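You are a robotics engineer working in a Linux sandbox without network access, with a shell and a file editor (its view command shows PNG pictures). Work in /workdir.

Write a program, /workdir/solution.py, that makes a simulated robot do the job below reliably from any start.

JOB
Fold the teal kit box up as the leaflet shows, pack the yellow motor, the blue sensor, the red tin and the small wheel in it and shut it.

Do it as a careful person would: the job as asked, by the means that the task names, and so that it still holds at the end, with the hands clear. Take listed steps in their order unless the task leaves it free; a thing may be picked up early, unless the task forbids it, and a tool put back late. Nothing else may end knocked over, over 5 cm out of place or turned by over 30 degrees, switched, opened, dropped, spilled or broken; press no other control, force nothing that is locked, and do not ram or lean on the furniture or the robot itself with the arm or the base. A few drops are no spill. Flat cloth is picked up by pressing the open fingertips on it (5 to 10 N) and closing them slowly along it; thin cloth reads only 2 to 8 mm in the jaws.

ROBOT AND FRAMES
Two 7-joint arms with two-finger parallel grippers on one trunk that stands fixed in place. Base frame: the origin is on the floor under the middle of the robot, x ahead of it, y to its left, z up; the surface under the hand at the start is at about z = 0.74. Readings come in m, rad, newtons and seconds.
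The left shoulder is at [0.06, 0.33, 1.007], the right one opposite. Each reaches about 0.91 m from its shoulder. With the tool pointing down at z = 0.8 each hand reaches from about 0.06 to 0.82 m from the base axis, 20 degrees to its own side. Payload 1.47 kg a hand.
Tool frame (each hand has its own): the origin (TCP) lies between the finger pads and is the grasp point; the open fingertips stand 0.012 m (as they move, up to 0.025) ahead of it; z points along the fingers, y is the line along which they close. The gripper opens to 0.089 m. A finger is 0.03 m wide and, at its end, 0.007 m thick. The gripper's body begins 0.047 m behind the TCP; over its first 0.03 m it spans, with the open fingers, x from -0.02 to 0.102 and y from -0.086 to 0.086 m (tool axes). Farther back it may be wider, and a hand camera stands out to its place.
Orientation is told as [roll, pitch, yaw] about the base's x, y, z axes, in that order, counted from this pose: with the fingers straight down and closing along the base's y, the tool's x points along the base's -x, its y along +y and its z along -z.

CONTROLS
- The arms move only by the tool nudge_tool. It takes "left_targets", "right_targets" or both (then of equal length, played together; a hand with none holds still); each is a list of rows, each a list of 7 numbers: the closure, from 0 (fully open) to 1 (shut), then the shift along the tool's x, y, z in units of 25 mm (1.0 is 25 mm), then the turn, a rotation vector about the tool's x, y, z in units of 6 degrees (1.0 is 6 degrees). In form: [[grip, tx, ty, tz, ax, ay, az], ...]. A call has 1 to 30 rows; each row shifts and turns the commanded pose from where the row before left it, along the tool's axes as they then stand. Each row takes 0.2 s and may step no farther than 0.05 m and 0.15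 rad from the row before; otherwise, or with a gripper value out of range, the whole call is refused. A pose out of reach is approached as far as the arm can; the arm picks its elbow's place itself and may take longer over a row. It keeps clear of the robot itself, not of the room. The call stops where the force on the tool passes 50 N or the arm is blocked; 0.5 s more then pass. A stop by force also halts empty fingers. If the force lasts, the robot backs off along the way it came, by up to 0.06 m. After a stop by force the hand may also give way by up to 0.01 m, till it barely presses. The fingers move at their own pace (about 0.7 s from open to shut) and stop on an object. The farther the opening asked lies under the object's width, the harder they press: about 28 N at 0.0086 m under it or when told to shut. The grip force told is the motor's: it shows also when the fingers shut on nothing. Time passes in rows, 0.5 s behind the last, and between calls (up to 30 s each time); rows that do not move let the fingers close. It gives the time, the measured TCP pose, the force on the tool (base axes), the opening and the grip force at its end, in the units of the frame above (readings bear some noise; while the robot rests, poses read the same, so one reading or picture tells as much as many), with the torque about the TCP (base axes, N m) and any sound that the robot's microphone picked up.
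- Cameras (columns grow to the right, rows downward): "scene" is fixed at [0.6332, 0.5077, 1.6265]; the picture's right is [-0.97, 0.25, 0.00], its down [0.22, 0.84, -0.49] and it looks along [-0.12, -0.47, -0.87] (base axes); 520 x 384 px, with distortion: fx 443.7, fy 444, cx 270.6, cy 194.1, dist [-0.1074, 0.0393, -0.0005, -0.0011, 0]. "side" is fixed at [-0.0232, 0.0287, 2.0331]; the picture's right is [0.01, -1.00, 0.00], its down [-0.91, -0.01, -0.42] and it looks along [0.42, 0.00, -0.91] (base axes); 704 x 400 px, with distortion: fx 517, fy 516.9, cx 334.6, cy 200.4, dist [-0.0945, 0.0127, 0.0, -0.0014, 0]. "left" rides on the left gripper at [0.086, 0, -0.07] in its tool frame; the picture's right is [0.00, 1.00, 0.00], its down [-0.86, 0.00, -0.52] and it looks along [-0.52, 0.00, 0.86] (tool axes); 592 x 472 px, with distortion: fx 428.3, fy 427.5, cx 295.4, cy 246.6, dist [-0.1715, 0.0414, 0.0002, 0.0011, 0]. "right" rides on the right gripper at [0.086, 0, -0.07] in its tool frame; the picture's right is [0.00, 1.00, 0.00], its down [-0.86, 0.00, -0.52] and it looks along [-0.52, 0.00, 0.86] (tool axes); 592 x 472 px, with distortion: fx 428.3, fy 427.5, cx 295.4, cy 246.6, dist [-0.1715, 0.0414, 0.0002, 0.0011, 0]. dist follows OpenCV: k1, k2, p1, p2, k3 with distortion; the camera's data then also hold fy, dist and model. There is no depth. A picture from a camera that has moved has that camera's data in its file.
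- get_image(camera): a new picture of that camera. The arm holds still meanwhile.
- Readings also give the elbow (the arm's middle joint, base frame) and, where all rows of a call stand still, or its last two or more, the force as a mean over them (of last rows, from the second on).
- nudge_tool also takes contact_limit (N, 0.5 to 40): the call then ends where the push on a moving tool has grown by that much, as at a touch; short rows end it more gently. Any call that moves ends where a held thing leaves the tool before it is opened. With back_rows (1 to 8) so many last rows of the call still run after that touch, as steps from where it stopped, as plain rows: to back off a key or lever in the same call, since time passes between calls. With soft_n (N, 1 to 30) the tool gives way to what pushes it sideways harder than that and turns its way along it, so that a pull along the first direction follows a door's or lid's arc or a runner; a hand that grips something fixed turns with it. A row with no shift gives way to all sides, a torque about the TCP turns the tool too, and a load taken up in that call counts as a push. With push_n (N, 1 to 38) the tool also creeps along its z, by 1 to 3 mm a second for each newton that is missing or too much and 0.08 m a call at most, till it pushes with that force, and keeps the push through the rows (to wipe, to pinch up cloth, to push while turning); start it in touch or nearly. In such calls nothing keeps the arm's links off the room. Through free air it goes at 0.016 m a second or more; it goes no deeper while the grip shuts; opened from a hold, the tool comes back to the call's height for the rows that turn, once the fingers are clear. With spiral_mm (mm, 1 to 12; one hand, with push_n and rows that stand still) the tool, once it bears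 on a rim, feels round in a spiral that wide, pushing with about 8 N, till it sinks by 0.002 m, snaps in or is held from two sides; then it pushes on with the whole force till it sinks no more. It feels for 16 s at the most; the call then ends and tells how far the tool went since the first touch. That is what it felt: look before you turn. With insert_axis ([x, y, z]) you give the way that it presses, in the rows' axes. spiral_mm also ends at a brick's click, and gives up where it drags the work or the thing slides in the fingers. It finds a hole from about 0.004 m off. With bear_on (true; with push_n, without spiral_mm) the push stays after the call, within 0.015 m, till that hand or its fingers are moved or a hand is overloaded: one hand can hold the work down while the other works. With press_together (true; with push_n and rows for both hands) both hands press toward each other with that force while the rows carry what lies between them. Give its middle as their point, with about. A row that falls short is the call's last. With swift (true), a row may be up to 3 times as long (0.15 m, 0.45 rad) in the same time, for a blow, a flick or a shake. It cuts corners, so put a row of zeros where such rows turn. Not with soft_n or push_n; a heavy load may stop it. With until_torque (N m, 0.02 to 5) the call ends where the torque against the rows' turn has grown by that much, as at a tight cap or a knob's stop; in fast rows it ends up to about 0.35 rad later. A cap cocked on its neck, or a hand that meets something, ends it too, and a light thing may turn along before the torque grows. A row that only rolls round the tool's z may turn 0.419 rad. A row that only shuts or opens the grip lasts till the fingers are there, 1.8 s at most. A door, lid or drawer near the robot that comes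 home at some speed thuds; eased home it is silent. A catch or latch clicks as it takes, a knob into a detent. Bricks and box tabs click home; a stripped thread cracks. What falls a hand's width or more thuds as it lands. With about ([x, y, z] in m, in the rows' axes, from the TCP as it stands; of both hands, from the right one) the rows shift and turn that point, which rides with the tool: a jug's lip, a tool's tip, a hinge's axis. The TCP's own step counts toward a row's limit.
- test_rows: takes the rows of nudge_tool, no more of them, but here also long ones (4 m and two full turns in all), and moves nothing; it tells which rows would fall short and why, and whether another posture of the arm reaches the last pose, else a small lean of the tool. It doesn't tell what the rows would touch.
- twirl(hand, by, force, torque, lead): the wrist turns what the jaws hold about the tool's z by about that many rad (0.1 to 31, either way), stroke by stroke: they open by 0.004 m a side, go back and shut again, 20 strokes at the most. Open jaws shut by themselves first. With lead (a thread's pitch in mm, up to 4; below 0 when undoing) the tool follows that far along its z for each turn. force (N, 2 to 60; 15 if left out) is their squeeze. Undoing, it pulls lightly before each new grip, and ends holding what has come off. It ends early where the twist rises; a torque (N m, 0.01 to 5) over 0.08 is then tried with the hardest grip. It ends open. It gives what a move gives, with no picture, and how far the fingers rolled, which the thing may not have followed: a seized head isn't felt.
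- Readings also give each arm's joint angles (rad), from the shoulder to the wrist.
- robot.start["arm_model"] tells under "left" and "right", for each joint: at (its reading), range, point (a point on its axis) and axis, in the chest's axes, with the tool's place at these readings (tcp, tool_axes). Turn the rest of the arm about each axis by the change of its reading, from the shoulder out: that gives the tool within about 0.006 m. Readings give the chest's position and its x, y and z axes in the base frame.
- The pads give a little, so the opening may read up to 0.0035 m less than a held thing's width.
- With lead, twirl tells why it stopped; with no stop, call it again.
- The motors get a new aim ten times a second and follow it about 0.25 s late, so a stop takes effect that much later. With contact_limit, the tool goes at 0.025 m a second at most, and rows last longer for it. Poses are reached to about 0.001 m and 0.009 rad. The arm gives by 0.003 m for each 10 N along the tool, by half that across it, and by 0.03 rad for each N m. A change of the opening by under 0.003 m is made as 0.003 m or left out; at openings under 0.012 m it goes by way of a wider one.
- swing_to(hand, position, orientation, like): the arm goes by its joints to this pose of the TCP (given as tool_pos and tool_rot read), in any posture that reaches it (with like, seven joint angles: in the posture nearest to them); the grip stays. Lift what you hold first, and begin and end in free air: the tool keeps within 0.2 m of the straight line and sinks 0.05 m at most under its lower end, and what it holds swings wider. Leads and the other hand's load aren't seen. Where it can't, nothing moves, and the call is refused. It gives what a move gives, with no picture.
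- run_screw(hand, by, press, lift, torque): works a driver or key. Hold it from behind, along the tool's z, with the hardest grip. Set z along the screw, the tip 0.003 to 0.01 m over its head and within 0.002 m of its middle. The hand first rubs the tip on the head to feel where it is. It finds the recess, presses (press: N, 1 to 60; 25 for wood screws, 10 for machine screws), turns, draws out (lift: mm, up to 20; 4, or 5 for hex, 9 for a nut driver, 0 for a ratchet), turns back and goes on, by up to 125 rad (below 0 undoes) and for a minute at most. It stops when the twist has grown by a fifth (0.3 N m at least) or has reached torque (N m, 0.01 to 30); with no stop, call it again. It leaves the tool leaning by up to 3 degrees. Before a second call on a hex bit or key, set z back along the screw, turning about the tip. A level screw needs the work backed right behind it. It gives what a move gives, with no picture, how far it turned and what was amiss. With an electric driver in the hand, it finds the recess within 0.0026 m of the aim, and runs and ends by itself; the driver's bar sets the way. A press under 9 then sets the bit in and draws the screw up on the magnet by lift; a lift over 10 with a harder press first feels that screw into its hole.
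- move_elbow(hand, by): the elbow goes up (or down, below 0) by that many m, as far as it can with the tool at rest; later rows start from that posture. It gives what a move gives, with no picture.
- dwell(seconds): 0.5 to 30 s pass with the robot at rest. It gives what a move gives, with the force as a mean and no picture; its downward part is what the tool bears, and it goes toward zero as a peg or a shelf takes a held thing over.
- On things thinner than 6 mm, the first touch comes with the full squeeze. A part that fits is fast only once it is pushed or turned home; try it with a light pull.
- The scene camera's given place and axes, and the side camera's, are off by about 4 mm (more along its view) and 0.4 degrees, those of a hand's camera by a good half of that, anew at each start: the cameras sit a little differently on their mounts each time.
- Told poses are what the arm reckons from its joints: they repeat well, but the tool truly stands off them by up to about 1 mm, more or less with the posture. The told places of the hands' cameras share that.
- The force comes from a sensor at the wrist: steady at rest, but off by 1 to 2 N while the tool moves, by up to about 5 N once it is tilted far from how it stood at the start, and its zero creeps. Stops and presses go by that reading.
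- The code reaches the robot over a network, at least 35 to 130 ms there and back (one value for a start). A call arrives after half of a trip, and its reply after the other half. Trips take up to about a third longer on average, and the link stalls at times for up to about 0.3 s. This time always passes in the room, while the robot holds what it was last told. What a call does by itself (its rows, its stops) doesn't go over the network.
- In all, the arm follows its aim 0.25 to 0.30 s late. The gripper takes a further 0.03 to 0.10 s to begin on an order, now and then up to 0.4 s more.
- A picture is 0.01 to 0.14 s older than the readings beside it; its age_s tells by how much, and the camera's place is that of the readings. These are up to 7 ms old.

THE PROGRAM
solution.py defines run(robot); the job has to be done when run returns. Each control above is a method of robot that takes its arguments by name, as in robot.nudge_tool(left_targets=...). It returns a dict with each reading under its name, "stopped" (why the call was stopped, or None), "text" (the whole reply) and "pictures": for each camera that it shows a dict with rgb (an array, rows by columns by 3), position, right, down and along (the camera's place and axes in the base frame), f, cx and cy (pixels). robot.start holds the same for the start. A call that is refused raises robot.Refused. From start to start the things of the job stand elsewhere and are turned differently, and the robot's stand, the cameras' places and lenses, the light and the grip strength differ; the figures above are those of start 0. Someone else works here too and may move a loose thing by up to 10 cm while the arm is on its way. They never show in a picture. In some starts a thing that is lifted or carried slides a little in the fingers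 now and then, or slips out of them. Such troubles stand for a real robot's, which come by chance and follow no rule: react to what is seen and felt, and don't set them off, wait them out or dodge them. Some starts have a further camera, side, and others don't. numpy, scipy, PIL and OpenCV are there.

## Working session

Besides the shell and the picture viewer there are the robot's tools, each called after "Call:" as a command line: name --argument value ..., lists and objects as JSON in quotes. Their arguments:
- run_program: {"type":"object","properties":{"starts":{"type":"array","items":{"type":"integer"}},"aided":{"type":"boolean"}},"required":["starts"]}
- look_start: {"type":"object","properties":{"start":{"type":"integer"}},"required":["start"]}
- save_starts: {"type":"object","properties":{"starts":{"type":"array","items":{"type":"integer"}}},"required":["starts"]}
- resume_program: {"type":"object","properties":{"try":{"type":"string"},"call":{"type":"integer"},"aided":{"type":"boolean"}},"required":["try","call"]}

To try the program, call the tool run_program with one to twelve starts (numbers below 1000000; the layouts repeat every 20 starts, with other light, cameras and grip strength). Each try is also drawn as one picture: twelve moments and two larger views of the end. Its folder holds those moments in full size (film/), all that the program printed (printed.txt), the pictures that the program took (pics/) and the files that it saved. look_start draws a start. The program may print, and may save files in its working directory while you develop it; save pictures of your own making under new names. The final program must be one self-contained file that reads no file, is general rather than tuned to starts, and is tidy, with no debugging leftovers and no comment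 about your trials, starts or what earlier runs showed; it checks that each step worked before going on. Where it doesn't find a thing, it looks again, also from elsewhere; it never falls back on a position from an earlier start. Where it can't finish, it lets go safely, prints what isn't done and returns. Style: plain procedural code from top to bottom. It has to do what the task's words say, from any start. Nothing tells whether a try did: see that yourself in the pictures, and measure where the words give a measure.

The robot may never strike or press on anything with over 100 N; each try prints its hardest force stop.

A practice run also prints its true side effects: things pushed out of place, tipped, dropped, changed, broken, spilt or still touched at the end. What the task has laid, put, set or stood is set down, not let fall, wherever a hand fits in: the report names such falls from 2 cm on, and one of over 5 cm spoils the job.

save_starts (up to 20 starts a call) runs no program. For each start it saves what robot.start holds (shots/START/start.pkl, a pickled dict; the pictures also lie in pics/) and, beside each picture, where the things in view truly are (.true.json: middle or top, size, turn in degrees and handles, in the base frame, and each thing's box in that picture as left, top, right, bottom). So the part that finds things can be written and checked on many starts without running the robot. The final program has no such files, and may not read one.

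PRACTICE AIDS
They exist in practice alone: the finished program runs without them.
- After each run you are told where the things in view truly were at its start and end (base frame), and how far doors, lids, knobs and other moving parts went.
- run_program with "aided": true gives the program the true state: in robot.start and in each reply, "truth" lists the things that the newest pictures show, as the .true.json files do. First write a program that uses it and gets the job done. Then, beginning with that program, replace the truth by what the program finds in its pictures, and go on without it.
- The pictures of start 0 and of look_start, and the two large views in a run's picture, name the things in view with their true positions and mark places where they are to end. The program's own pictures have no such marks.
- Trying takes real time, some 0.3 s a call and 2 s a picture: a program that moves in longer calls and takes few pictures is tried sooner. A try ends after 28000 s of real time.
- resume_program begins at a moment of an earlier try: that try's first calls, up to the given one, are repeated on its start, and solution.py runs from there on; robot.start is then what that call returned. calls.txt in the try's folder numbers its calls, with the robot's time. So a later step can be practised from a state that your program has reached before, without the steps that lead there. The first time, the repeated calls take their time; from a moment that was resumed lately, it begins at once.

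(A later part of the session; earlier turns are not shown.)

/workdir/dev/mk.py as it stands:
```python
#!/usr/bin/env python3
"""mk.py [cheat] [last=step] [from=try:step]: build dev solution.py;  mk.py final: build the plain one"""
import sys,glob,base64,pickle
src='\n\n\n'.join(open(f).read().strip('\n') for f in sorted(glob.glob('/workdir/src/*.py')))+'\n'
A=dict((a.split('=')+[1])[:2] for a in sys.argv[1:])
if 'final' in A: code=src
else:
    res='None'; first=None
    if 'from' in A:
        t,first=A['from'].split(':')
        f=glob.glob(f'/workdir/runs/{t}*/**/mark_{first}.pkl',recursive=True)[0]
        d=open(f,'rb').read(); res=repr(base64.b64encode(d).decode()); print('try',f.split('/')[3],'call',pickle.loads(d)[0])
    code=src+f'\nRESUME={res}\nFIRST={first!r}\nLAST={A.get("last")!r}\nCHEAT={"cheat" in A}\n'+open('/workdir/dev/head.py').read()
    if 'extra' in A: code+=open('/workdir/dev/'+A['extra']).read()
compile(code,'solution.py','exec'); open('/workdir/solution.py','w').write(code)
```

```bash
cd /workdir && awk '/== t1/{p=1} p' runs/056_start5/log.txt | grep "pick_up\|set_down\|SETB\|   |\|==\|JOINTS" | cut -c1-190 | grep -v "travel>rise" | head -70
```

```text
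== t1
36 pick_up>travel>move l[-105.2  327.6   71.5] F[-0.2  0.4  0.1] o44 d(-1,2,0.3)
37 pick_up>travel>move l[-105.2  327.6    3.9] F[0.  0.6 0.7] o44 d(-1,2,0.3)
38 carry>pick_up>move l[-105.8  327.7    3.3] F[-0.3  0.4  0.2] o32 d(-1,2,0.3)
39 pick_up>set_grip>move l[-105.8  327.7    3. ] F[-0.3  0.6  0.2] o22 d(-1,2,0.3)
41 set_down>travel>move l[-157.5  377.    74.3] F[-0.4  0.4  0.3] o22 d(-0,2,0.3) motor[-155.7  379.4   80.8] y-90 t11
42 carry>set_down>move l[-157.1  377.6    5.2] F[-0.3  0.9  1.2] o22 d(-0,2,0.3) motor[-155.7  379.4   10.8] y-90 t11
43 set_down>set_grip>move l[-156.9  377.5    6.7] F[-0.1  0.5  0. ] o44 d(-0,2,0.3)
44 set_down>rise>move l[-156.5  377.5  109.2] F[-0.4  0.4  0.2] o44 d(-0,2,0.3)
  JOINTS max|j| {'left': array([0.5, 0.9, 0.4, 3.1, 1.3, 2.4]), 'right': array([0.4, 0.5, 0.4, 2.3, 1.3, 0.1])}
== t2
61 pick_up>travel>move l[-155.   378.3   71.8] F[0.3 0.7 0.2] o44 d(-0,2,0.3)
62 pick_up>travel>move l[-155.6  378.1    6.9] F[-0.4  0.3  0.3] o44 d(-0,2,0.3)
63 carry>pick_up>move l[-154.8  378.1    6.7] F[-0.1  0.4  0. ] o32 d(-0,2,0.3)
64 pick_up>set_grip>move l[-154.9  378.1    6.3] F[0.1 0.2 0.7] o24 d(-0,2,0.3)
66 set_down>travel>move l[-84.5 432.3  71.9] F[-0.1  0.3  0. ] o24 d(-0,2,0.3) motor[-84.  433.7  74.8] y-90 t9
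67 carry>set_down>move l[-84.7 432.2   7.7] F[-0.1  0.6  0.1] o23 d(-0,2,0.3) motor[-84.  433.7  10.8] y-90 t6
68 set_down>set_grip>move l[-84.4 432.3   9.4] F[0.2 0.8 0.5] o44 d(-0,2,0.3)
69 set_down>rise>move l[-84.9 432.3 109.9] F[ 0.1  0.3 -0.3] o44 d(-0,2,0.3)
  JOINTS max|j| {'left': array([0.5, 1.2, 0.4, 3.1, 1.3, 2.4]), 'right': array([0.4, 0.5, 0.4, 2.3, 1.3, 0.1])}
== t3
76 pick_up>travel>move l[ 11.7 279.2  71.9] F[0.  0.1 0.6] o56 d(-1,2,-0.1)
77 pick_up>travel>move l[ 12.3 279.6   3.6] F[0.3 0.4 0.1] o56 d(-1,2,-0.1)
78 carry>pick_up>move l[ 11.8 279.5   4.1] F[0.  0.1 0.2] o44 d(-1,2,-0.1)
79 pick_up>set_grip>move l[ 11.9 279.5   4. ] F[0.7 0.  0.8] o43 d(-1,2,-0.1)
81 set_down>travel>move l[-156.7  347.6   74.3] F[0.4 1.  0.1] o43 d(-0,2,0.3) tin[-156.3  348.4   78.8] y-118 t9
82 carry>set_down>move l[-155.9  347.5    7.2] F[-0.6  0.3  1. ] o43 d(-1,2,0.3) tin[-155.3  348.3   11.8] y-118 t9
83 set_down>set_grip>move l[-155.6  347.4    9.2] F[-0.2  0.3  0.6] o56 d(-1,2,0.3) tin[-154.3  348.2    8.8] y-118 t0
84 set_down>rise>move l[-155.8  348.3  109.7] F[-0.3  0.2  0.3] o56 d(-0,2,0.3)
  JOINTS max|j| {'left': array([0.6, 0.9, 0.5, 3.1, 1.3, 1.9]), 'right': array([0.4, 0.5, 0.4, 2.3, 1.3, 0.1])}
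== t4
101 pick_up>travel>move l[-154.5  347.2   71.9] F[ 0.1 -0.2 -0.3] o56 d(-0,2,0.3)
102 pick_up>travel>move l[-153.9  347.5    6.5] F[-0.3  0.1  0.4] o56 d(-1,2,0.3)
103 carry>pick_up>move l[-154.4  347.5    6.6] F[-0.1 -0.1 -0.3] o45 d(-1,2,0.3)
104 pick_up>set_grip>move l[-154.4  347.5    6.4] F[ 0.3 -0.   0.3] o45 d(-1,2,0.3)
106 set_down>travel>move l[ 31.2 372.1  72.2] F[-0.2  0.   0. ] o45 d(-0,2,0.3) tin[ 31.4 373.   75.8] y-123 t8
107 carry>set_down>move l[ 31.2 371.9   7.1] F[-0.1  0.   0. ] o44 d(-0,2,0.3) tin[ 31.3 372.   11.8] y-123 t7
108 set_down>set_grip>move l[ 30.5 371.4   8.9] F[0.3 0.1 0.3] o56 d(-0,2,0.3) tin[ 30.4 373.1   8.8] y-123 t0
109 set_down>rise>move l[ 30.6 372.5 109.8] F[ 0.1 -0.1  0. ] o56 d(-0,2,0.3)
  JOINTS max|j| {'left': array([0.4, 1.1, 0.4, 3.1, 1.3, 2.4]), 'right': array([0.4, 0.5, 0.4, 2.3, 1.3, 0.1])}
== t5
116 pick_up>travel>move l[-52.6 269.5  72.5] F[0.5 0.1 0.4] o36 d(-1,2,-0.1)
117 pick_up>travel>move l[-53.1 269.6   5. ] F[ 0.1 -0.   0.3] o36 d(-1,2,-0.1)
118 carry>pick_up>move l[-53.2 269.8   4.1] F[ 0.1 -0.2  0.6] o25 d(-1,2,-0.1)
119 pick_up>set_grip>move l[-53.3 269.8   4.3] F[ 0.1 -0.3  0. ] o25 d(-1,2,-0.1)
121 set_down>travel>move l[-169.1  358.5   74. ] F[ 0.2  0.2 -0.1] o25 d(-0,2,0.3) sensor[-168.3  360.4   78.8] y-90 t12
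122 carry>set_down>move l[-169.2  359.3    7.4] F[-0.2  0.   1.6] o25 d(-0,2,0.3) sensor[-168.2  361.4   12.8] y-90 t12
123 set_down>set_grip>move l[-169.1  359.2    8. ] F[0.  0.  0.3] o36 d(-0,2,0.3) sensor[-167.3  361.3    8.8] y-90 t0
124 set_down>rise>move l[-169.7  358.8  110.9] F[-0.  -0.1  0.6] o36 d(-0,2,0.3)
  JOINTS max|j| {'left': array([0.5, 0.9, 0.4, 3.1, 1.3, 2. ]), 'right': array([0.4, 0.5, 0.4, 2.3, 1.3, 0.1])}
== t6
141 pick_up>travel>move l[-167.4  359.    72.1] F[ 0.2 -0.3  0.3] o36 d(-0,2,0.3)
142 pick_up>travel>move l[-169.3  359.1    7.1] F[ 0.2 -0.1  0.5] o36 d(-0,2,0.3)
143 carry>pick_up>move l[-167.9  359.1    6.9] F[ 0.1 -0.1  0.7] o26 d(-0,2,0.3)
144 pick_up>set_grip>move l[-167.9  359.1    6.9] F[-0.1  0.   0.3] o26 d(-0,2,0.3)
146 set_down>travel>move l[-47.7 277.3  71.4] F[-0.4 -0.2  0.1] o26 d(-1,2,-0.1) sensor[-47.5 280.2  73.8] y-90 t13
147 carry>set_down>move l[-47.2 278.1  10. ] F[ 0.3 -0.   1.2] o26 d(-1,2,-0.1) sensor[-47.5 280.2  12.8] y-90 t13
148 set_down>set_grip>move l[-47.2 278.1  10.5] F[ 0.3 -0.1  0.3] o36 d(-1,2,-0.1) sensor[-47.5 280.2   8.8] y-90 t0
149 set_down>rise>move l[-47.4 278.7 110.1] F[0.  0.1 0.6] o36 d(-1,2,0.3)
  JOINTS max|j| {'left': array([0.5, 1.2, 0.4, 3.1, 1.3, 2.4]), 'right': array([0.4, 0.5, 0.4, 2.3, 1.3, 0.1])}
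```

```bash
cd /workdir && python3 dev/mk.py final && wc solution.py && awk 'length>120' solution.py | wc -l && grep -n -i -E "truth|debug|log\.txt|open\(|pickle|imwrite|trial|start[0-9]" solution.py | head -20; python3 -m pyflakes solution.py 2>&1 | head
```

```text
 1197  6685 51211 solution.py
0
285:    def adopt(trial):
286:        state["mounts"].update(zip(cameras, trial[len(names):].reshape(-1, 6)))
287:        return {**box, **dict(zip(names, map(float, trial)))}
289:    def misfit(trial):
290:        points = np.concatenate(place_model(adopt(trial), OUTLINES))[:, 0]
293:        return np.concatenate(errors + [2 * (trial - first) / spread])
python3.13: No module named pyflakes
```

```bash
cd /workdir && sed -n 1,330p solution.py
```

```text
"""Fold the teal kit box as its leaflet shows, pack the four parts in it and shut it.

Lengths are in mm and angles in degrees.  The box frame has its origin on the table under the middle
of the box's floor; X points to the side wall far from the robot, Y to the front wall and Z up.
"""
from functools import partial

import cv2
import numpy as np
from scipy.ndimage import binary_fill_holes
from scipy.optimize import least_squares
from scipy.spatial.transform import Rotation

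LEFT, RIGHT = "left", "right"
HANDS = (LEFT, RIGHT)
FAR, NEAR = 1, -1
FRONT, BACK = 1, -1
SIDE_NAME = {FAR: "far", NEAR: "near"}
END_NAME = {FRONT: "front", BACK: "back"}

MOTOR, SENSOR, TIN, WHEEL = "yellow motor", "blue sensor", "red tin", "small wheel"
PARTS = {  # colour, the height at which that shows, length, width, place in the box
    MOTOR: ("yellow", 10, 63, 32, (-38, -32)),
    SENSOR: ("blue", 6, 48, 24, (-38, 36)),
    TIN: ("red", 16, 44, 44, (26, -36)),
    WHEEL: ("yellow", 18, 54, 54, (25, 28)),
}

state = {}


class Setback(Exception):
    """A step did not work."""


def succeeds(action, *arguments):
    """Carry out an action and tell whether it worked; if not, print why."""
    try:
        action(*arguments)
        return True
    except (Setback, state["robot"].Refused) as trouble:
        print(trouble)
        return False


# ---------------------------------------------------------------- geometry

def sin(angle):
    return np.sin(np.radians(angle))


def cos(angle):
    return np.cos(np.radians(angle))


def vec(*values):
    return np.array(values, float)


def toward(heading):
    return vec(cos(heading), sin(heading), 0)


def turn(axis, angle):
    """Rotation matrix about a unit axis."""
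    return Rotation.from_rotvec(np.asarray(axis, float) * np.radians(angle)).as_matrix()


X, Y, Z = np.eye(3)
CARD = 2.6
SIDE_X, FRONT_Y, BACK_Y, LID_Y, FLAP_Y, WING_X = 94.0, 81.6, -81.6, -134.7, -287.5, 89.5
RIM_Y, INNER_Y = 135.7, 141.2


def mirrored(half):
    return half + [(-x, y) for x, y in reversed(half)]


def blank_panels():
    """The flat blank: name -> (parent, point on the crease, direction away from it, outline)."""
    panels = {
        "floor": (None, (0, 0), (0, 0), mirrored([(SIDE_X, BACK_Y), (SIDE_X, FRONT_Y)])),
        "front": ("floor", (0, FRONT_Y), (0, 1), mirrored([(96.3, FRONT_Y), (96.3, RIM_Y)])),
        "rim": ("front", (0, RIM_Y), (0, 1), mirrored([(91.7, RIM_Y), (91.7, INNER_Y)])),
        "inner": ("rim", (0, INNER_Y), (0, 1), mirrored(
            [(91.7, INNER_Y), (88.5, 194), (69.5, 194), (67, 197), (36.5, 197), (34, 194)])),
        "back": ("floor", (0, BACK_Y), (0, -1), mirrored([(94.3, LID_Y), (94.3, BACK_Y)])),
        "lid": ("back", (0, LID_Y), (0, -1), mirrored([(90.5, FLAP_Y), (90.5, LID_Y)])),
        "flap": ("lid", (0, FLAP_Y), (0, -1), mirrored([(73.3, -332), (84.7, FLAP_Y)])),
    }
    for s, end in SIDE_NAME.items():
        for name, parent, crease, away, outline in (
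            ("side", "floor", (SIDE_X, 0), (1, 0),
             [(SIDE_X, -78), (147.3, -78), (147.3, 79), (SIDE_X, 79)]),
            ("front ear", end + " side", (0, 79), (0, 1),
             [(97.5, 79), (145.5, 79), (145.5, 119), (135.5, 139), (97.5, 139)]),
            ("back ear", end + " side", (0, -78), (0, -1),
             [(97.5, -78), (145.5, -78), (145.5, -117), (135.5, -137.3), (97.5, -137.3)]),
            ("wing", "lid", (WING_X, 0), (1, 0),
             [(WING_X, -140.3), (98, -142), (109, -147.5), (120, -160), (128.5, -174), (135, -189),
              (135, -263), (WING_X, -280)]),
        ):
            panels[end + " " + name] = (parent, (s * crease[0], crease[1]), (s * away[0], away[1]),
                                        [(s * x, y) for x, y in outline])
    return panels


PANELS = blank_panels()


def panel_frames(folds):
    """For each panel the turn and shift that take it from the flat blank to its folded place."""
    frames = {"floor": (np.eye(3), np.zeros(3))}
    for name, (parent, crease, away, _) in PANELS.items():
        if parent:
            rot, shift = frames[parent]
            pivot = vec(*crease, CARD / 2)
            fold = turn((away[1], -away[0], 0), folds.get(name, 0))
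            frames[name] = (rot @ fold, shift + rot @ (pivot - fold @ pivot))
    return frames


def box_axes(box=None):
    """Turn and origin of the box frame in the base frame."""
    box = box or state["box"]
    return turn(Z, box["yaw"]), vec(box["x"], box["y"], state["table"])


# ---------------------------------------------------------------- pictures

MAP_X, MAP_Y = (50, 950), (-700, 650)
MOUNT_SPREAD = [2.5, 2.5, 2.5, 0.25, 0.25, 0.25]
POSE_SPREAD = {"x": 20, "y": 20, "yaw": 6}
TABLE_TINT = (1.15, 0.78)  # red and blue over green; the pictures are balanced on it


def prepare(picture, camera):
    """A picture freed of lens distortion and colour cast, with its camera and its colour masks."""
    lens = np.array([[picture["f"], 0, picture["cx"]],
                     [0, picture.get("fy", picture["f"]), picture["cy"]], [0, 0, 1]])
    dist = np.array(picture.get("dist", np.zeros(5)), float)
    rgb = cv2.undistort(np.ascontiguousarray(picture["rgb"]), lens, dist)
    r, g, b = cv2.split(cv2.GaussianBlur(rgb.astype(np.float32), (0, 0), 0.8) + 1)
    table = (r > 1.2 * b) & (r > g) & (r > 50)
    light = 130
    if table.mean() > 0.05:
        light = np.median(g[table])
        r = r * np.clip(TABLE_TINT[0] / np.median((r / g)[table]), 0.88, 1.12)
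        b = b * np.clip(TABLE_TINT[1] / np.median((b / g)[table]), 0.88, 1.12)
    masks = {"teal": (g > 1.25 * r) & (b > 0.65 * g) & (b < 1.35 * g) & (g > r + 10),
             "wood": (r > 1.05 * g) & (r < 1.5 * g) & (g > 1.08 * b) & (g < 1.9 * b) & (r > 40),
             "yellow": (g > 1.9 * b) & (r > 0.95 * g) & (r < 1.5 * g) & (g > 40),
             "blue": (b > 1.4 * g) & (b > 1.6 * r) & (b > 40),
             "red": (r > 1.9 * g) & (r > 1.6 * b) & (r > 50),
             "black": (r + g + b < 1.25 * light) & (g < 1.25 * r)}
    view = {name: cv2.morphologyEx(mask.astype(np.uint8), cv2.MORPH_OPEN, np.ones((3, 3), np.uint8))
            for name, mask in masks.items()}
    view["wood"][binary_fill_holes(view["teal"])] = 0  # the print on the lid is not table
    return {**view, "rgb": (r, g, b), "lens": lens, "camera": camera,
            "place": 1000 * np.array(picture["position"], float),
            "axes": np.array([picture["right"], picture["down"], picture["along"]], float)}


def project(view, points):
    """Pixels of base-frame points, allowing for how the camera truly sits on its mount."""
    mount = state["mounts"].get(view["camera"], np.zeros(6))
    local = ((points - view["place"]) @ view["axes"].T - mount[:3]) @ turn(mount[3:], 1)
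    local[..., 2] = np.maximum(local[..., 2], 1)
    return (local / local[..., 2:]) @ view["lens"][:2].T


def sample(image, pixels):
    """Values of an image at these pixels; zero outside it."""
    grid = np.clip(pixels, -9, 9999).astype(np.float32).reshape(-1, pixels.shape[-2], 2)
    values = cv2.remap(image.astype(np.float32), grid, None, cv2.INTER_LINEAR)
    return values.reshape(pixels.shape[:-1])


def from_above(view, image, cell, height=0):
    """An image laid out on a level plane: rows run along the base's x, columns along its y."""
    x, y = np.meshgrid(np.arange(*MAP_X, cell), np.arange(*MAP_Y, cell), indexing="ij")
    return sample(image, project(view, np.dstack([x, y, np.full(x.shape, state["table"] + height)])))


def outline_points(step=6):
    """Points along the edges of both faces of every panel, each with a neighbour on its edge."""
    points = {}
    for name, (*_, outline) in PANELS.items():
        rows = []
        for a, b in zip(np.array(outline), np.roll(outline, -1, 0)):
            length = np.linalg.norm(b - a)
            count = int(length // step)
            for along in (np.arange(count) + 0.5) / max(count, 1):
                at = a + (b - a) * along
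                rows += [[(*at, z), (*(at + (b - a) / length), z)] for z in (0, CARD)]
        points[name] = np.array(rows)
    return points


OUTLINES = outline_points()
CORNERS = {name: np.array([[(*c, 0), (*c, CARD)] for c in panel[3]]) for name, panel in PANELS.items()}


def place_model(box, points):
    """Base-frame places of points given on the panels of the flat blank."""
    rot, origin = box_axes(box)
    frames = panel_frames(box)
    return [(points[name] @ frames[name][0].T + frames[name][1]) @ rot.T + origin for name in points]


def draw_model(view, box):
    """The mask that the box would cover in a view."""
    mask = np.zeros(view["teal"].shape, np.uint8)
    for panel in place_model(box, CORNERS):
        pixels = np.round(np.clip(project(view, panel), -9999, 9999) * 16).astype(np.int32)
        rims = np.concatenate([pixels, np.roll(pixels, -1, 0)[:, ::-1]], 1)
        for face in (pixels[:, 0], pixels[:, 1], *rims):
            cv2.fillPoly(mask, [np.ascontiguousarray(face)], 1, shift=4)
    return mask


def search_box(views, box, yaws, cell=4):
    """Rough pose of the box: where its footprint best covers teal and is ringed by bare table."""
    teal = sum(from_above(view, view["teal"], cell) for view in views)
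    wood = sum(from_above(view, view["wood"], cell) for view in views)
    half = 360 // cell
    evidence = np.pad((teal - wood) / np.maximum(teal + wood, 1), half).astype(np.float32)
    found = []
    for yaw in yaws:
        shape = np.zeros((2 * half + 1, 2 * half + 1), np.uint8)
        for panel in place_model({**box, "x": 0, "y": 0, "yaw": yaw}, CORNERS):
            cv2.fillPoly(shape, [np.round(panel[:, 0, 1::-1] / cell + half).astype(np.int32)], 1)
        ring = cv2.dilate(shape, np.ones((9, 9), np.uint8)) - shape
        scores = cv2.matchTemplate(evidence, shape.astype(np.float32) - ring, cv2.TM_CCORR)
        _, score, _, (col, row) = cv2.minMaxLoc(scores)
        found.append((score, MAP_X[0] + row * cell, MAP_Y[0] + col * cell, yaw))
    return {**box, **dict(zip(POSE_SPREAD, max(found)[1:]))}


def scan_fold(views, box, name):
    """Rough angle of a panel: the one that covers most teal and least table, near the expected one."""
    def merit(angle):
        covered = sum(np.sum(draw_model(view, {**box, name: angle}) * (view["teal"] - view["wood"].astype(int)))
                      for view in views)
        return covered - 4 * abs(angle - box.get(name, 0))
    return max([box.get(name, 0), *range(-40, 111, 8)], key=merit)


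def match_edges(view, box, reach):
    """For the model's silhouette points: their numbers, normals and the card's edge seen along these."""
    points = np.concatenate(place_model(box, OUTLINES))
    pixels = project(view, points)
    at, tangent = pixels[:, 0], pixels[:, 1] - pixels[:, 0]
    normal = tangent[:, ::-1] * [1, -1] / (np.linalg.norm(tangent, axis=1, keepdims=True) + 1e-9)
    mask = draw_model(view, box)
    normal *= np.sign(sample(mask, at - 2 * normal) - sample(mask, at + 2 * normal))[:, None]
    size = view["teal"].shape[::-1]
    twin = np.arange(len(at)) ^ 1
    clear = (sample(mask, at + 1.6 * normal) < 0.3) & (sample(mask, at + 7 * normal) < 0.1)
    facing = np.sum((points[:, 0] - points[twin, 0]) * (view["place"] - points[:, 0]), 1) > 0
    normal = np.where(clear[:, None], normal, normal[twin])
    index = np.flatnonzero((clear | clear[twin]) & facing & np.all((at > 6) & (at < np.subtract(size, 6)), 1))
    if len(index) == 0:
        return index, np.zeros((0, 2)), np.zeros((0, 2))
    at, normal = at[index], normal[index]
    steps = np.arange(-reach - 4, reach + 4.1, 0.5)
    line = at[:, None] + steps[:, None] * normal[:, None]
    r, g, _ = view["rgb"]
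    teal, wood, redness = sample(view["teal"], line), sample(view["wood"], line), sample(r - g, line)
    crossing = (teal[:, :-16] > 0.5) & (wood[:, 16:] > 0.5)
    slope = (redness[:, 9:-7] - redness[:, 7:-9]) * crossing
    peak = np.argmax(slope * (1 - 0.5 * np.abs(steps[8:-8]) / reach), 1)
    weight = np.maximum(slope, 0) * (np.abs(np.arange(slope.shape[1]) - peak[:, None]) <= 3)
    offset = weight @ steps[8:-8] / (weight.sum(1) + 1e-9)
    seen = slope.max(1) > 2
    return index[seen], normal[seen], (at + offset[:, None] * normal)[seen]


def fit_box(views, box, panels=(), cameras=()):
    """Fit the box's pose, these panels' angles and these cameras' mounts to the card's edges."""
    names = [*POSE_SPREAD, *panels]
    spread = np.array([*POSE_SPREAD.values(), *[15] * len(panels), *MOUNT_SPREAD * len(cameras)], float)
    values = first = np.array([box.get(name, 0) for name in names] + [0] * 6 * len(cameras), float)

    def adopt(trial):
        state["mounts"].update(zip(cameras, trial[len(names):].reshape(-1, 6)))
        return {**box, **dict(zip(names, map(float, trial)))}

    def misfit(trial):
        points = np.concatenate(place_model(adopt(trial), OUTLINES))[:, 0]
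        errors = [np.sum((project(view, points[index]) - seen) * normal, 1)
                  for view, (index, normal, seen) in zip(views, matches)]
        return np.concatenate(errors + [2 * (trial - first) / spread])

    for reach in (24, 16, 10, 6, 4):
        matches = [match_edges(view, adopt(values), reach) for view in views]
        values = least_squares(misfit, values, loss="cauchy", f_scale=reach / 4, x_scale=spread,
                               max_nfev=8).x
    return adopt(values)


def agreement(view, box):
    """How many of the model's edge points are seen where they should be, and how much of it shows table."""
    index, normal, seen = match_edges(view, box, 4)
    at = project(view, np.concatenate(place_model(box, OUTLINES))[index, 0])
    inside = cv2.erode(draw_model(view, box), np.ones((7, 7), np.uint8))
    table = cv2.morphologyEx(view["wood"], cv2.MORPH_OPEN, np.ones((9, 9), np.uint8))  # without the card's cut edges
    return (int(np.sum(np.abs(np.sum((at - seen) * normal, 1)) < 2.5)),
            np.sum(inside & table) / max(np.sum(inside), 1))


def fits(view, box):
    edges, bare = agreement(view, box)
    return edges >= 30 and bare < 0.03


def find_table_edge(views, cell=3):
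    """The base x of the table's near edge, or None."""
    votes = []
    for view in views:
        wood = from_above(view, view["wood"], cell)
        light = from_above(view, view["rgb"][1], cell)
        known = from_above(view, np.maximum(view["wood"], view["teal"]), cell)
        inside = from_above(view, cv2.erode((view["rgb"][1] > 2).astype(np.uint8), np.ones((5, 5))), cell)
        step = (wood[4:] > 0.5) & (wood[2:-2] > 0.5) & (known[1:-3] <= 0.5) & (known[:-4] < 0.5) \
            & (inside[:-4] > 0.9) & (light[:-4] < 0.8 * light[4:])
        votes.append(step.sum(1))
    votes = np.convolve(np.sum(votes, 0), np.ones(3), "same")
    votes[(500 - MAP_X[0]) // cell:] = 0
    return MAP_X[0] + cell * (np.argmax(votes) + 1.5) if votes.max() > 40 else None
```

```bash
cd /workdir && sed -n 330,760p solution.py
```

```text
    return MAP_X[0] + cell * (np.argmax(votes) + 1.5) if votes.max() > 40 else None


def ear_angle(view, name):
    """The angle of an ear that is folded in, told by its bare top edge against the teal; else -20."""
    root, corner = (vec(*point, CARD / 2) for point in PANELS[name][3][1:3])
    edge = {name: np.linspace(0.7 * root + 0.3 * corner, corner, 20)}
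    angles = np.arange(40, 140)
    lines = np.array([place_model({**state["box"], name: angle}, edge)[0] for angle in angles])
    r, g, _ = view["rgb"]
    redness = sample((r - g) / (r + g), project(view, lines)).mean(1)
    ridge = redness[10:-10] - np.maximum(redness[:-20], redness[20:])
    return float(angles[10 + np.argmax(ridge)]) if ridge.max() > 0.05 else -20.0


def find_part(view, name):
    """A part's middle on the table and the heading of its length, in the base frame; or None."""
    colour, height, *_ = PARTS[name]
    patch = (from_above(view, view[colour], 1, height) > 0.5).astype(np.uint8)
    patch = cv2.morphologyEx(patch, cv2.MORPH_CLOSE, np.ones((5, 5), np.uint8))
    outlines = [cv2.convexHull(c) for c in cv2.findContours(patch, cv2.RETR_EXTERNAL, cv2.CHAIN_APPROX_SIMPLE)[0]]
    for outline in sorted(outlines, key=cv2.contourArea, reverse=True):
        (col, row), size, angle = cv2.minAreaRect(outline)
        middle = vec(MAP_X[0] + row, MAP_Y[0] + col, state["table"] + height)
        heading = (90 if size[0] > size[1] else 0) - angle
        ring = project(view, middle + 24 * np.array([toward(a) for a in range(0, 360, 15)]))
        tyre = sample(view["black"], ring).mean()
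        if (not 600 < cv2.contourArea(outline) < 2400 or max(size) > 75 or middle[0] < state["edge"]
                or np.any((ring < 0) | (ring > view[colour].shape[::-1]))
                or name == WHEEL and tyre < 0.55 or name == MOTOR and tyre > 0.3):
            continue
        if name == MOTOR:
            # The middle lies off the yellow housing's, toward the end where the metal can hides the ground.
            ends = middle + np.outer((1, -1), np.linspace(26, 37, 12))[..., None] * toward(heading)
            ground = sample(view["wood"] | view["teal"], project(view, ends)).mean(1)
            middle += 7 * np.sign(ground[1] - ground[0]) * toward(heading)
        return middle - height * Z, heading
    return None


# ---------------------------------------------------------------- moving the hands

OPEN = 88.8
TOOL_DOWN = np.diag([-1.0, 1.0, -1.0])
SHOULDER = {LEFT: vec(60, 330, 1007), RIGHT: vec(60, -330, 1007)}
OWN_SIDE = {LEFT: 1, RIGHT: -1}
OTHER = {LEFT: RIGHT, RIGHT: LEFT}
REST_POSTURE = [0.5, -0.5, -0.4, 2.3, -0.2, 1.3, 0.1]
STIFFNESS = 1.7  # N for each mm that a hand is held off its aim


def upright(heading):
    """Fingers straight down, with the hand's camera toward this heading (0 is X, 90 is Y)."""
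    return turn(Z, heading - 180) @ TOOL_DOWN


def easy_heading(hand):
    """Toward a hand's own side, half way between the box's axis and the robot's."""
    return 90 * OWN_SIDE[hand] - state["box"]["yaw"] / 2


def lean(heading, angle):
    """The turn that tips the top of a tool toward this heading."""
    return turn(toward(heading + 90), angle)


def tip(width, finger=0, edge=0):
    """In tool axes: the middle of the fingertips, or of one pad's end.  They advance as they close."""
    return vec(edge, finger * width / 2, np.sqrt(55 ** 2 - (width / 2 - 9) ** 2) - 29.9)


def station(place, rot, width, finger=0, edge=0):
    """The TCP's pose and the opening that put the fingertips at a place of the box frame."""
    axes, origin = box_axes()
    return origin + axes @ (place - rot @ tip(width, finger, edge)), axes @ rot, width


def measured(hand):
    reading = state["reading"]
    rot = Rotation.from_euler("xyz", reading[hand + "_tool_rot"]).as_matrix() @ TOOL_DOWN
    return 1000 * np.array(reading[hand + "_tool_pos"]), rot


def opening(hand):
    return 1000 * state["reading"][hand + "_opening"]


def fingertip(hand, finger=0, edge=0):
    """Where the fingertips are in the box frame."""
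    axes, origin = box_axes()
    position, rot = measured(hand)
    return axes.T @ (position + rot @ tip(opening(hand), finger, edge) - origin)


def force(hand):
    """The force on the tool, in the box frame."""
    return box_axes()[0].T @ np.array(state["reading"][hand + "_contact_force"])


def closure(width):
    return float(np.clip(1 - width / OPEN, 0, 1))


def nudge(hand, rows, **options):
    state["reading"] = state["robot"].nudge_tool(**{hand + "_targets": rows}, **options)
    state["clicked"] |= "click" in state["reading"]["text"]
    return state["reading"]["stopped"]


def wait(seconds):
    state["reading"] = state["robot"].dwell(seconds=seconds)


def between(a, b, share):
    swing = Rotation.from_matrix(a[1].T @ b[1]).as_rotvec()
    return (a[0] + share * (b[0] - a[0]), a[1] @ Rotation.from_rotvec(share * swing).as_matrix(),
            a[2] + share * (b[2] - a[2]))


def angle_between(a, b):
    return np.degrees(Rotation.from_matrix(a.T @ b).magnitude())


def rows_along(path):
    return [[closure(b[2]), *map(float, a[1].T @ (b[0] - a[0]) / 25),
             *map(float, Rotation.from_matrix(a[1].T @ b[1]).as_rotvec(degrees=True) / 6)]
            for a, b in zip(path, path[1:])]


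def move(hand, *stations, step=30, **options):
    """Take a hand through the stations in short rows.  Tells whether a contact limit ended that."""
    path = [state["aim"][hand]]
    for goal in stations:
        last = path[-1]
        count = max(np.linalg.norm(goal[0] - last[0]) / step, angle_between(last[1], goal[1]) / 7,
                    abs(goal[2] - last[2]) / 20, 1)
        count = int(np.ceil(count - 0.01))
        path += [between(last, goal, (i + 1) / count) for i in range(count)]
    while len(path) > 1:
        part = path[:31]
        stopped = nudge(hand, rows_along(part), **options)
        if not stopped:
            state["aim"][hand], path = part[-1], path[len(part) - 1:]
            continue
        position, rot = measured(hand)
        passed = [(row, between(a, b, share)) for row, (a, b) in enumerate(zip(part, part[1:]))
                  for share in np.linspace(0, 1, 21)]
        row, nearest = min(passed, key=lambda entry: np.linalg.norm(entry[1][0] - position))
        on_line = "row's line" in state["reading"]["text"]
        state["aim"][hand] = nearest if on_line else (position, rot, nearest[2])
        if "left the tool" in stopped and not state["carrying"]:
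            path = [state["aim"][hand]] + path[row + 1:]
        elif "contact_limit" in options and "left the tool" not in stopped:
            return True
        else:
            raise Setback(f"the {hand} hand was stopped: {stopped}")
    return False


def shifted(hand, shift, width=None):
    """The hand's present aim, shifted in the box frame."""
    position, rot, now = state["aim"][hand]
    return position + box_axes()[0] @ shift, rot, now if width is None else width


def set_grip(hand, width):
    move(hand, shifted(hand, np.zeros(3), width))


def push(hand, newtons, way, **options):
    _, rot, width = state["aim"][hand]
    nudge(hand, [[closure(width), 0, 0, 0, 0, 0, 0]] * 6, push_n=newtons,
          insert_axis=list(map(float, rot.T @ way / np.linalg.norm(way))), **options)


def press(hand, newtons, bias=(0, 0, 0)):
    """Bear down by stages on what the hand touches and keep that push.

    The arm yields away from its shoulder under load, so the push leans toward it."""
    home = (SHOULDER[hand] - measured(hand)[0]) * [1, 1, 0]
    state["pressing"][hand] = 0.47 * home / np.linalg.norm(home) - Z + box_axes()[0] @ bias
    for share in (0.4, 0.75, 1):
        push(hand, share * newtons, state["pressing"][hand], bear_on=True)
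    if force(hand)[2] < newtons / 2:
        raise Setback(f"the {hand} hand does not bear on the box")


def rise(hand, height=110):
    """Ease off a kept push and lift the fingertips straight up to this height."""
    if hand in state["pressing"]:
        push(hand, 2, state["pressing"].pop(hand))
    for _ in range(2):
        state["aim"][hand] = (*measured(hand), state["aim"][hand][2])
        gap = height - fingertip(hand)[2]
        if gap > 3:
            move(hand, shifted(hand, min(gap, 10) * Z), shifted(hand, gap * Z), step=20)


def travel(hand, goal, height=110):
    """Go up, across above the box and gently down to a station."""
    rise(hand, height)
    drop = height - (goal[0][2] + goal[1][2] @ tip(goal[2]) - state["table"])
    move(hand, (goal[0] + max(drop, 0) * Z, *goal[1:]), step=40)
    if drop > 0 and move(hand, goal, step=10, contact_limit=8):
        raise Setback(f"something is under the {hand} hand")
    if np.linalg.norm(measured(hand)[0] - goal[0]) > 6:
        raise Setback(f"the {hand} hand did not reach its place")


def touch_down(hand, place, rot, edge=0, margin=8):
    """Set the shut fingertips on what lies at a place."""
    travel(hand, station(place + (margin + 2) * Z, rot, 0, edge=edge))
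    if not move(hand, station(place - margin * Z, rot, 0, edge=edge), step=2, contact_limit=3):
        raise Setback(f"the {hand} hand found nothing to bear on")


def parking(hand):
    """A hand's place of rest.  From here its wrist turns either way to every heading that the work needs."""
    return vec(400, 340 * OWN_SIDE[hand], state["table"] + 290), upright(0)


def swing_home(hand):
    """Go by the joints to the place of rest, in the posture that leaves the wrist most room."""
    position, rot = parking(hand)
    state["reading"] = state["robot"].swing_to(hand=hand, position=list(map(float, position / 1000)),
                                               orientation=[0.0, 0.0, np.pi], like=REST_POSTURE)
    state["aim"][hand] = (position, rot, state["aim"][hand][2])


def park(hand):
    """Take a hand up and aside."""
    rise(hand, 130)
    move(hand, (*parking(hand), state["aim"][hand][2]), step=40)
    succeeds(swing_home, hand)


# ---------------------------------------------------------------- looking

def snap(camera):
    return prepare(state["robot"].get_image(camera=camera)["pictures"][camera], camera)


def look(hand, x, y, height, heading):
    """A picture from a hand that stands, fingers down, at this place of the box frame."""
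    goal = station(vec(x, y, height), upright(heading), OPEN)
    rise(hand, min(height, 130))
    move(hand, goal, goal, goal, step=40)
    return snap(hand)


def locate(hand, spot, *panels):
    """Measure the box's pose and these panels' angles.  Tells how far the box lay from where it was thought."""
    before = state["box"]
    x, y, height, heading = spot
    for higher, turned in ((0, 0), (60, 0), (100, -30 * OWN_SIDE[hand])):
        view = look(hand, x, y, height + higher, heading + turned)
        box = before
        for searched in (False, True):
            if searched:
                box = search_box([view, snap("scene")], before, before["yaw"] + np.arange(-45, 46, 3))
            box = fit_box([view], box)
            for name in panels:
                box[name] = scan_fold([view], box, name)
            box = fit_box([view], box, panels)
            if fits(view, box):
                state.update(box=box, view=view)
                return np.hypot(box["x"] - before["x"], box["y"] - before["y"])
    raise Setback("the box is not seen as it should be")


# ---------------------------------------------------------------- finding the blank

WORK_DEPTH = 174  # from the table's near edge to the middle of the box while it is worked on


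def survey():
    """Find the flat blank, feel the table's height and learn how the hands' cameras sit."""
    for hand in HANDS:
        swing_home(hand)
    for heading in (90, 45, 0):
        for hand in HANDS:
            move(hand, (parking(hand)[0] + (90 - heading) * X, upright(heading * OWN_SIDE[hand]), OPEN), step=40)
        views = [snap(camera) for camera in (LEFT, RIGHT, "scene")]
        state["box"] = fit_box(views, search_box(views, {}, range(-180, 180, 4)))
        if sum(agreement(view, state["box"])[0] for view in views) > 60:
            break
    else:
        raise Setback("the blank was not found")
    touch_down(RIGHT, CARD * Z, upright(easy_heading(RIGHT)), margin=35)
    state["table"] += fingertip(RIGHT)[2] - CARD
    touched = vec(state["box"]["x"], state["box"]["y"])
    views = []
    for hand, y in ((RIGHT, -230), (LEFT, 100)):
        views += [look(hand, 0, y, 240, easy_heading(hand)), look(hand, 70, y / 2, 270, 0)]
        park(hand)
    box = fit_box(views, search_box(views, {}, state["box"]["yaw"] + np.arange(-45, 46, 3)), cameras=HANDS)
    if not all(fits(view, box) for view in views):
        raise Setback("the pictures of the blank do not agree")
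    if np.linalg.norm(touched - (box["x"], box["y"])) > 60:
        raise Setback("the blank has been moved")
    state["box"] = box
    state["edge"] = find_table_edge(views) or box["x"] - WORK_DEPTH  # with no edge in sight, work where it lies


# ---------------------------------------------------------------- folding

# Where a hand stands to look: X, Y, height and heading.
OVERVIEW = (0, 130, 260, 90)
FRONT_VIEW = (0, 150, 220, 90)
LID_VIEW = (110, -170, 320, 0)


def hold_down(hand, x, y, crosswise=False):
    """Pin the card to the table with the shut fingers, leaning to the hand's own side."""
    heading = easy_heading(hand)
    touch_down(hand, vec(x, y, CARD), lean(heading, 25) @ upright(0 if crosswise else heading),
               0 if crosswise else 15)
    press(hand, 34)


def hold_rim(newtons):
    """Pin the box by the rim of its front wall, clear of the lid's way."""
    touch_down(LEFT, vec(0, 76, 59), lean(90, 22) @ upright(90), -15)
    press(LEFT, newtons, -0.25 * Y)


def confirm_place(hand, spot, *panels):
    """With the box pinned, make sure that it lay where the holding hand went for it."""
    if locate(hand, spot, *panels) > 8:
        raise Setback("the box has been moved")


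def angle_of(panel):
    return state["box"].get(panel, 0)


def require(panel, least):
    if angle_of(panel) < least:
        raise Setback(f"the {panel} stands at only {angle_of(panel):.0f} degrees")


def confirm_fold(hand, spot, panel, usual, least, *loose):
    """Look at a panel just folded, and at loose ones that ride on it."""
    state["box"][panel] = usual
    locate(hand, spot, panel, *loose)
    require(panel, least)


def confirm_ears(hand, spot, end):
    ears = [ear(side, end) for side in (NEAR, FAR)]
    state["box"].update(dict.fromkeys(ears, 90))
    locate(hand, spot, "near side", "far side")
    state["box"].update({name: ear_angle(state["view"], name) for name in ears})
    for name in ears:
        require(name, 70)


def panel_arc(camera, crease, outward):
    """Stations of the outer pad's end round a crease, by fold angle, radius and the tool's lean."""
    finger = 1 if cos(camera - 90 - outward) > 0 else -1

    def at(fold, radius, tilt, width=OPEN):
        place = crease + radius * (cos(fold) * toward(outward) + sin(fold) * Z)
        return station(place, lean(outward, tilt) @ upright(camera), width, finger)
    return at, finger


def lift_edge(hand, camera, crease, outward, length, tilt=22, most=16, clear=8):
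    """Press an open finger on a flat panel's edge and lift that by friction.  Tells whether it stayed on."""
    at, finger = panel_arc(camera, crease + 8 * Z, outward)
    travel(hand, at(0, length + clear, 3))
    if not move(hand, shifted(hand, -13 * Z), step=2, contact_limit=2):
        raise Setback("there is no table beside the card's edge")
    at, _ = panel_arc(camera, vec(*crease[:2], fingertip(hand, finger)[2] - 0.3), outward)
    move(hand, at(0, length + clear - 1, 3), at(0, length - 5, 3), step=2)
    radius, reached = length - 5, 0
    for fold, newtons in ((0, 10), (7, 13), (15, 16), (27, 16)):
        move(hand, *[at(a, radius, 3) for a in np.linspace(reached, fold, 5)[1:]])
        reached = fold
        for _ in range(2):
            missing = min(newtons, most) - np.hypot(force(hand) @ toward(outward), force(hand)[2] * (fold > 0))
            if missing > 1 and radius > length - 17:
                radius -= min(missing / STIFFNESS, 4)
                move(hand, at(fold, radius, 3), step=1.5)
    easing, lap = ((40, 70), 10) if tilt else ((33, 55), 7)  # an upright pad lets the edge slide less
    move(hand, *[at(a, np.interp(a, easing, (radius, length - lap)), np.interp(a, (27, 43), (3, tilt)))
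                 for a in np.linspace(30, 70, 14)], step=6)
    return np.linalg.norm(force(hand)) > 1.6


def fold_panel(hand, spot, panel, camera, crease, length, angle, least, tilt=22, width=OPEN, loose=()):
    """Hold a panel folded to this angle; its crease keeps three fifths of that.  Bend it on if it sinks back."""
    outward = np.degrees(np.arctan2(*PANELS[panel][2][::-1]))
    at, finger = panel_arc(camera, crease + CARD / 2 * Z, outward)

    def arc(first, last, count):
        return [at(fold, length - np.interp(fold, (105, 130), (7, 9)), tilt, np.interp(fold, (70, 100), (OPEN, width)))
                for fold in np.linspace(first, last, count)]
    for goal in (angle, angle + 1):
        if angle_of(panel) >= 30:
            travel(hand, at(25, length + 10, tilt))
        elif not any(lift_edge(hand, camera, crease, outward, length, tilt) for _ in range(3)):
            raise Setback(f"the {panel} slid off the finger")
        aim = goal - 3
        move(hand, *arc(55 if angle_of(panel) >= 30 else 75, aim, 14), step=8)
        for _ in range(10):
            wait(3)
            reached = fingertip(hand, finger) - crease - CARD / 2 * Z
            missing = goal - np.degrees(np.arctan2(reached[2], reached @ toward(outward)))
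            if missing < 1:
                break
            aim += np.clip(min(0.7 * missing, 15 - np.linalg.norm(force(hand))), 0, 6)
            move(hand, *arc(aim, aim, 1), step=2)
        wait(15)
        move(hand, *arc(aim, min(55, angle / 2), 10), step=10)
        state["box"].update({**dict.fromkeys(loose, -15), panel: 0.6 * angle})
        locate(hand, spot, panel, *loose)
        if angle_of(panel) >= least + 2:
            break
    require(panel, least)


def ear(side, end):
    return f"{SIDE_NAME[side]} {END_NAME[end]} ear"


def wall(side):
    return SIDE_NAME[side] + " side"


def wrist_room(hand):
```

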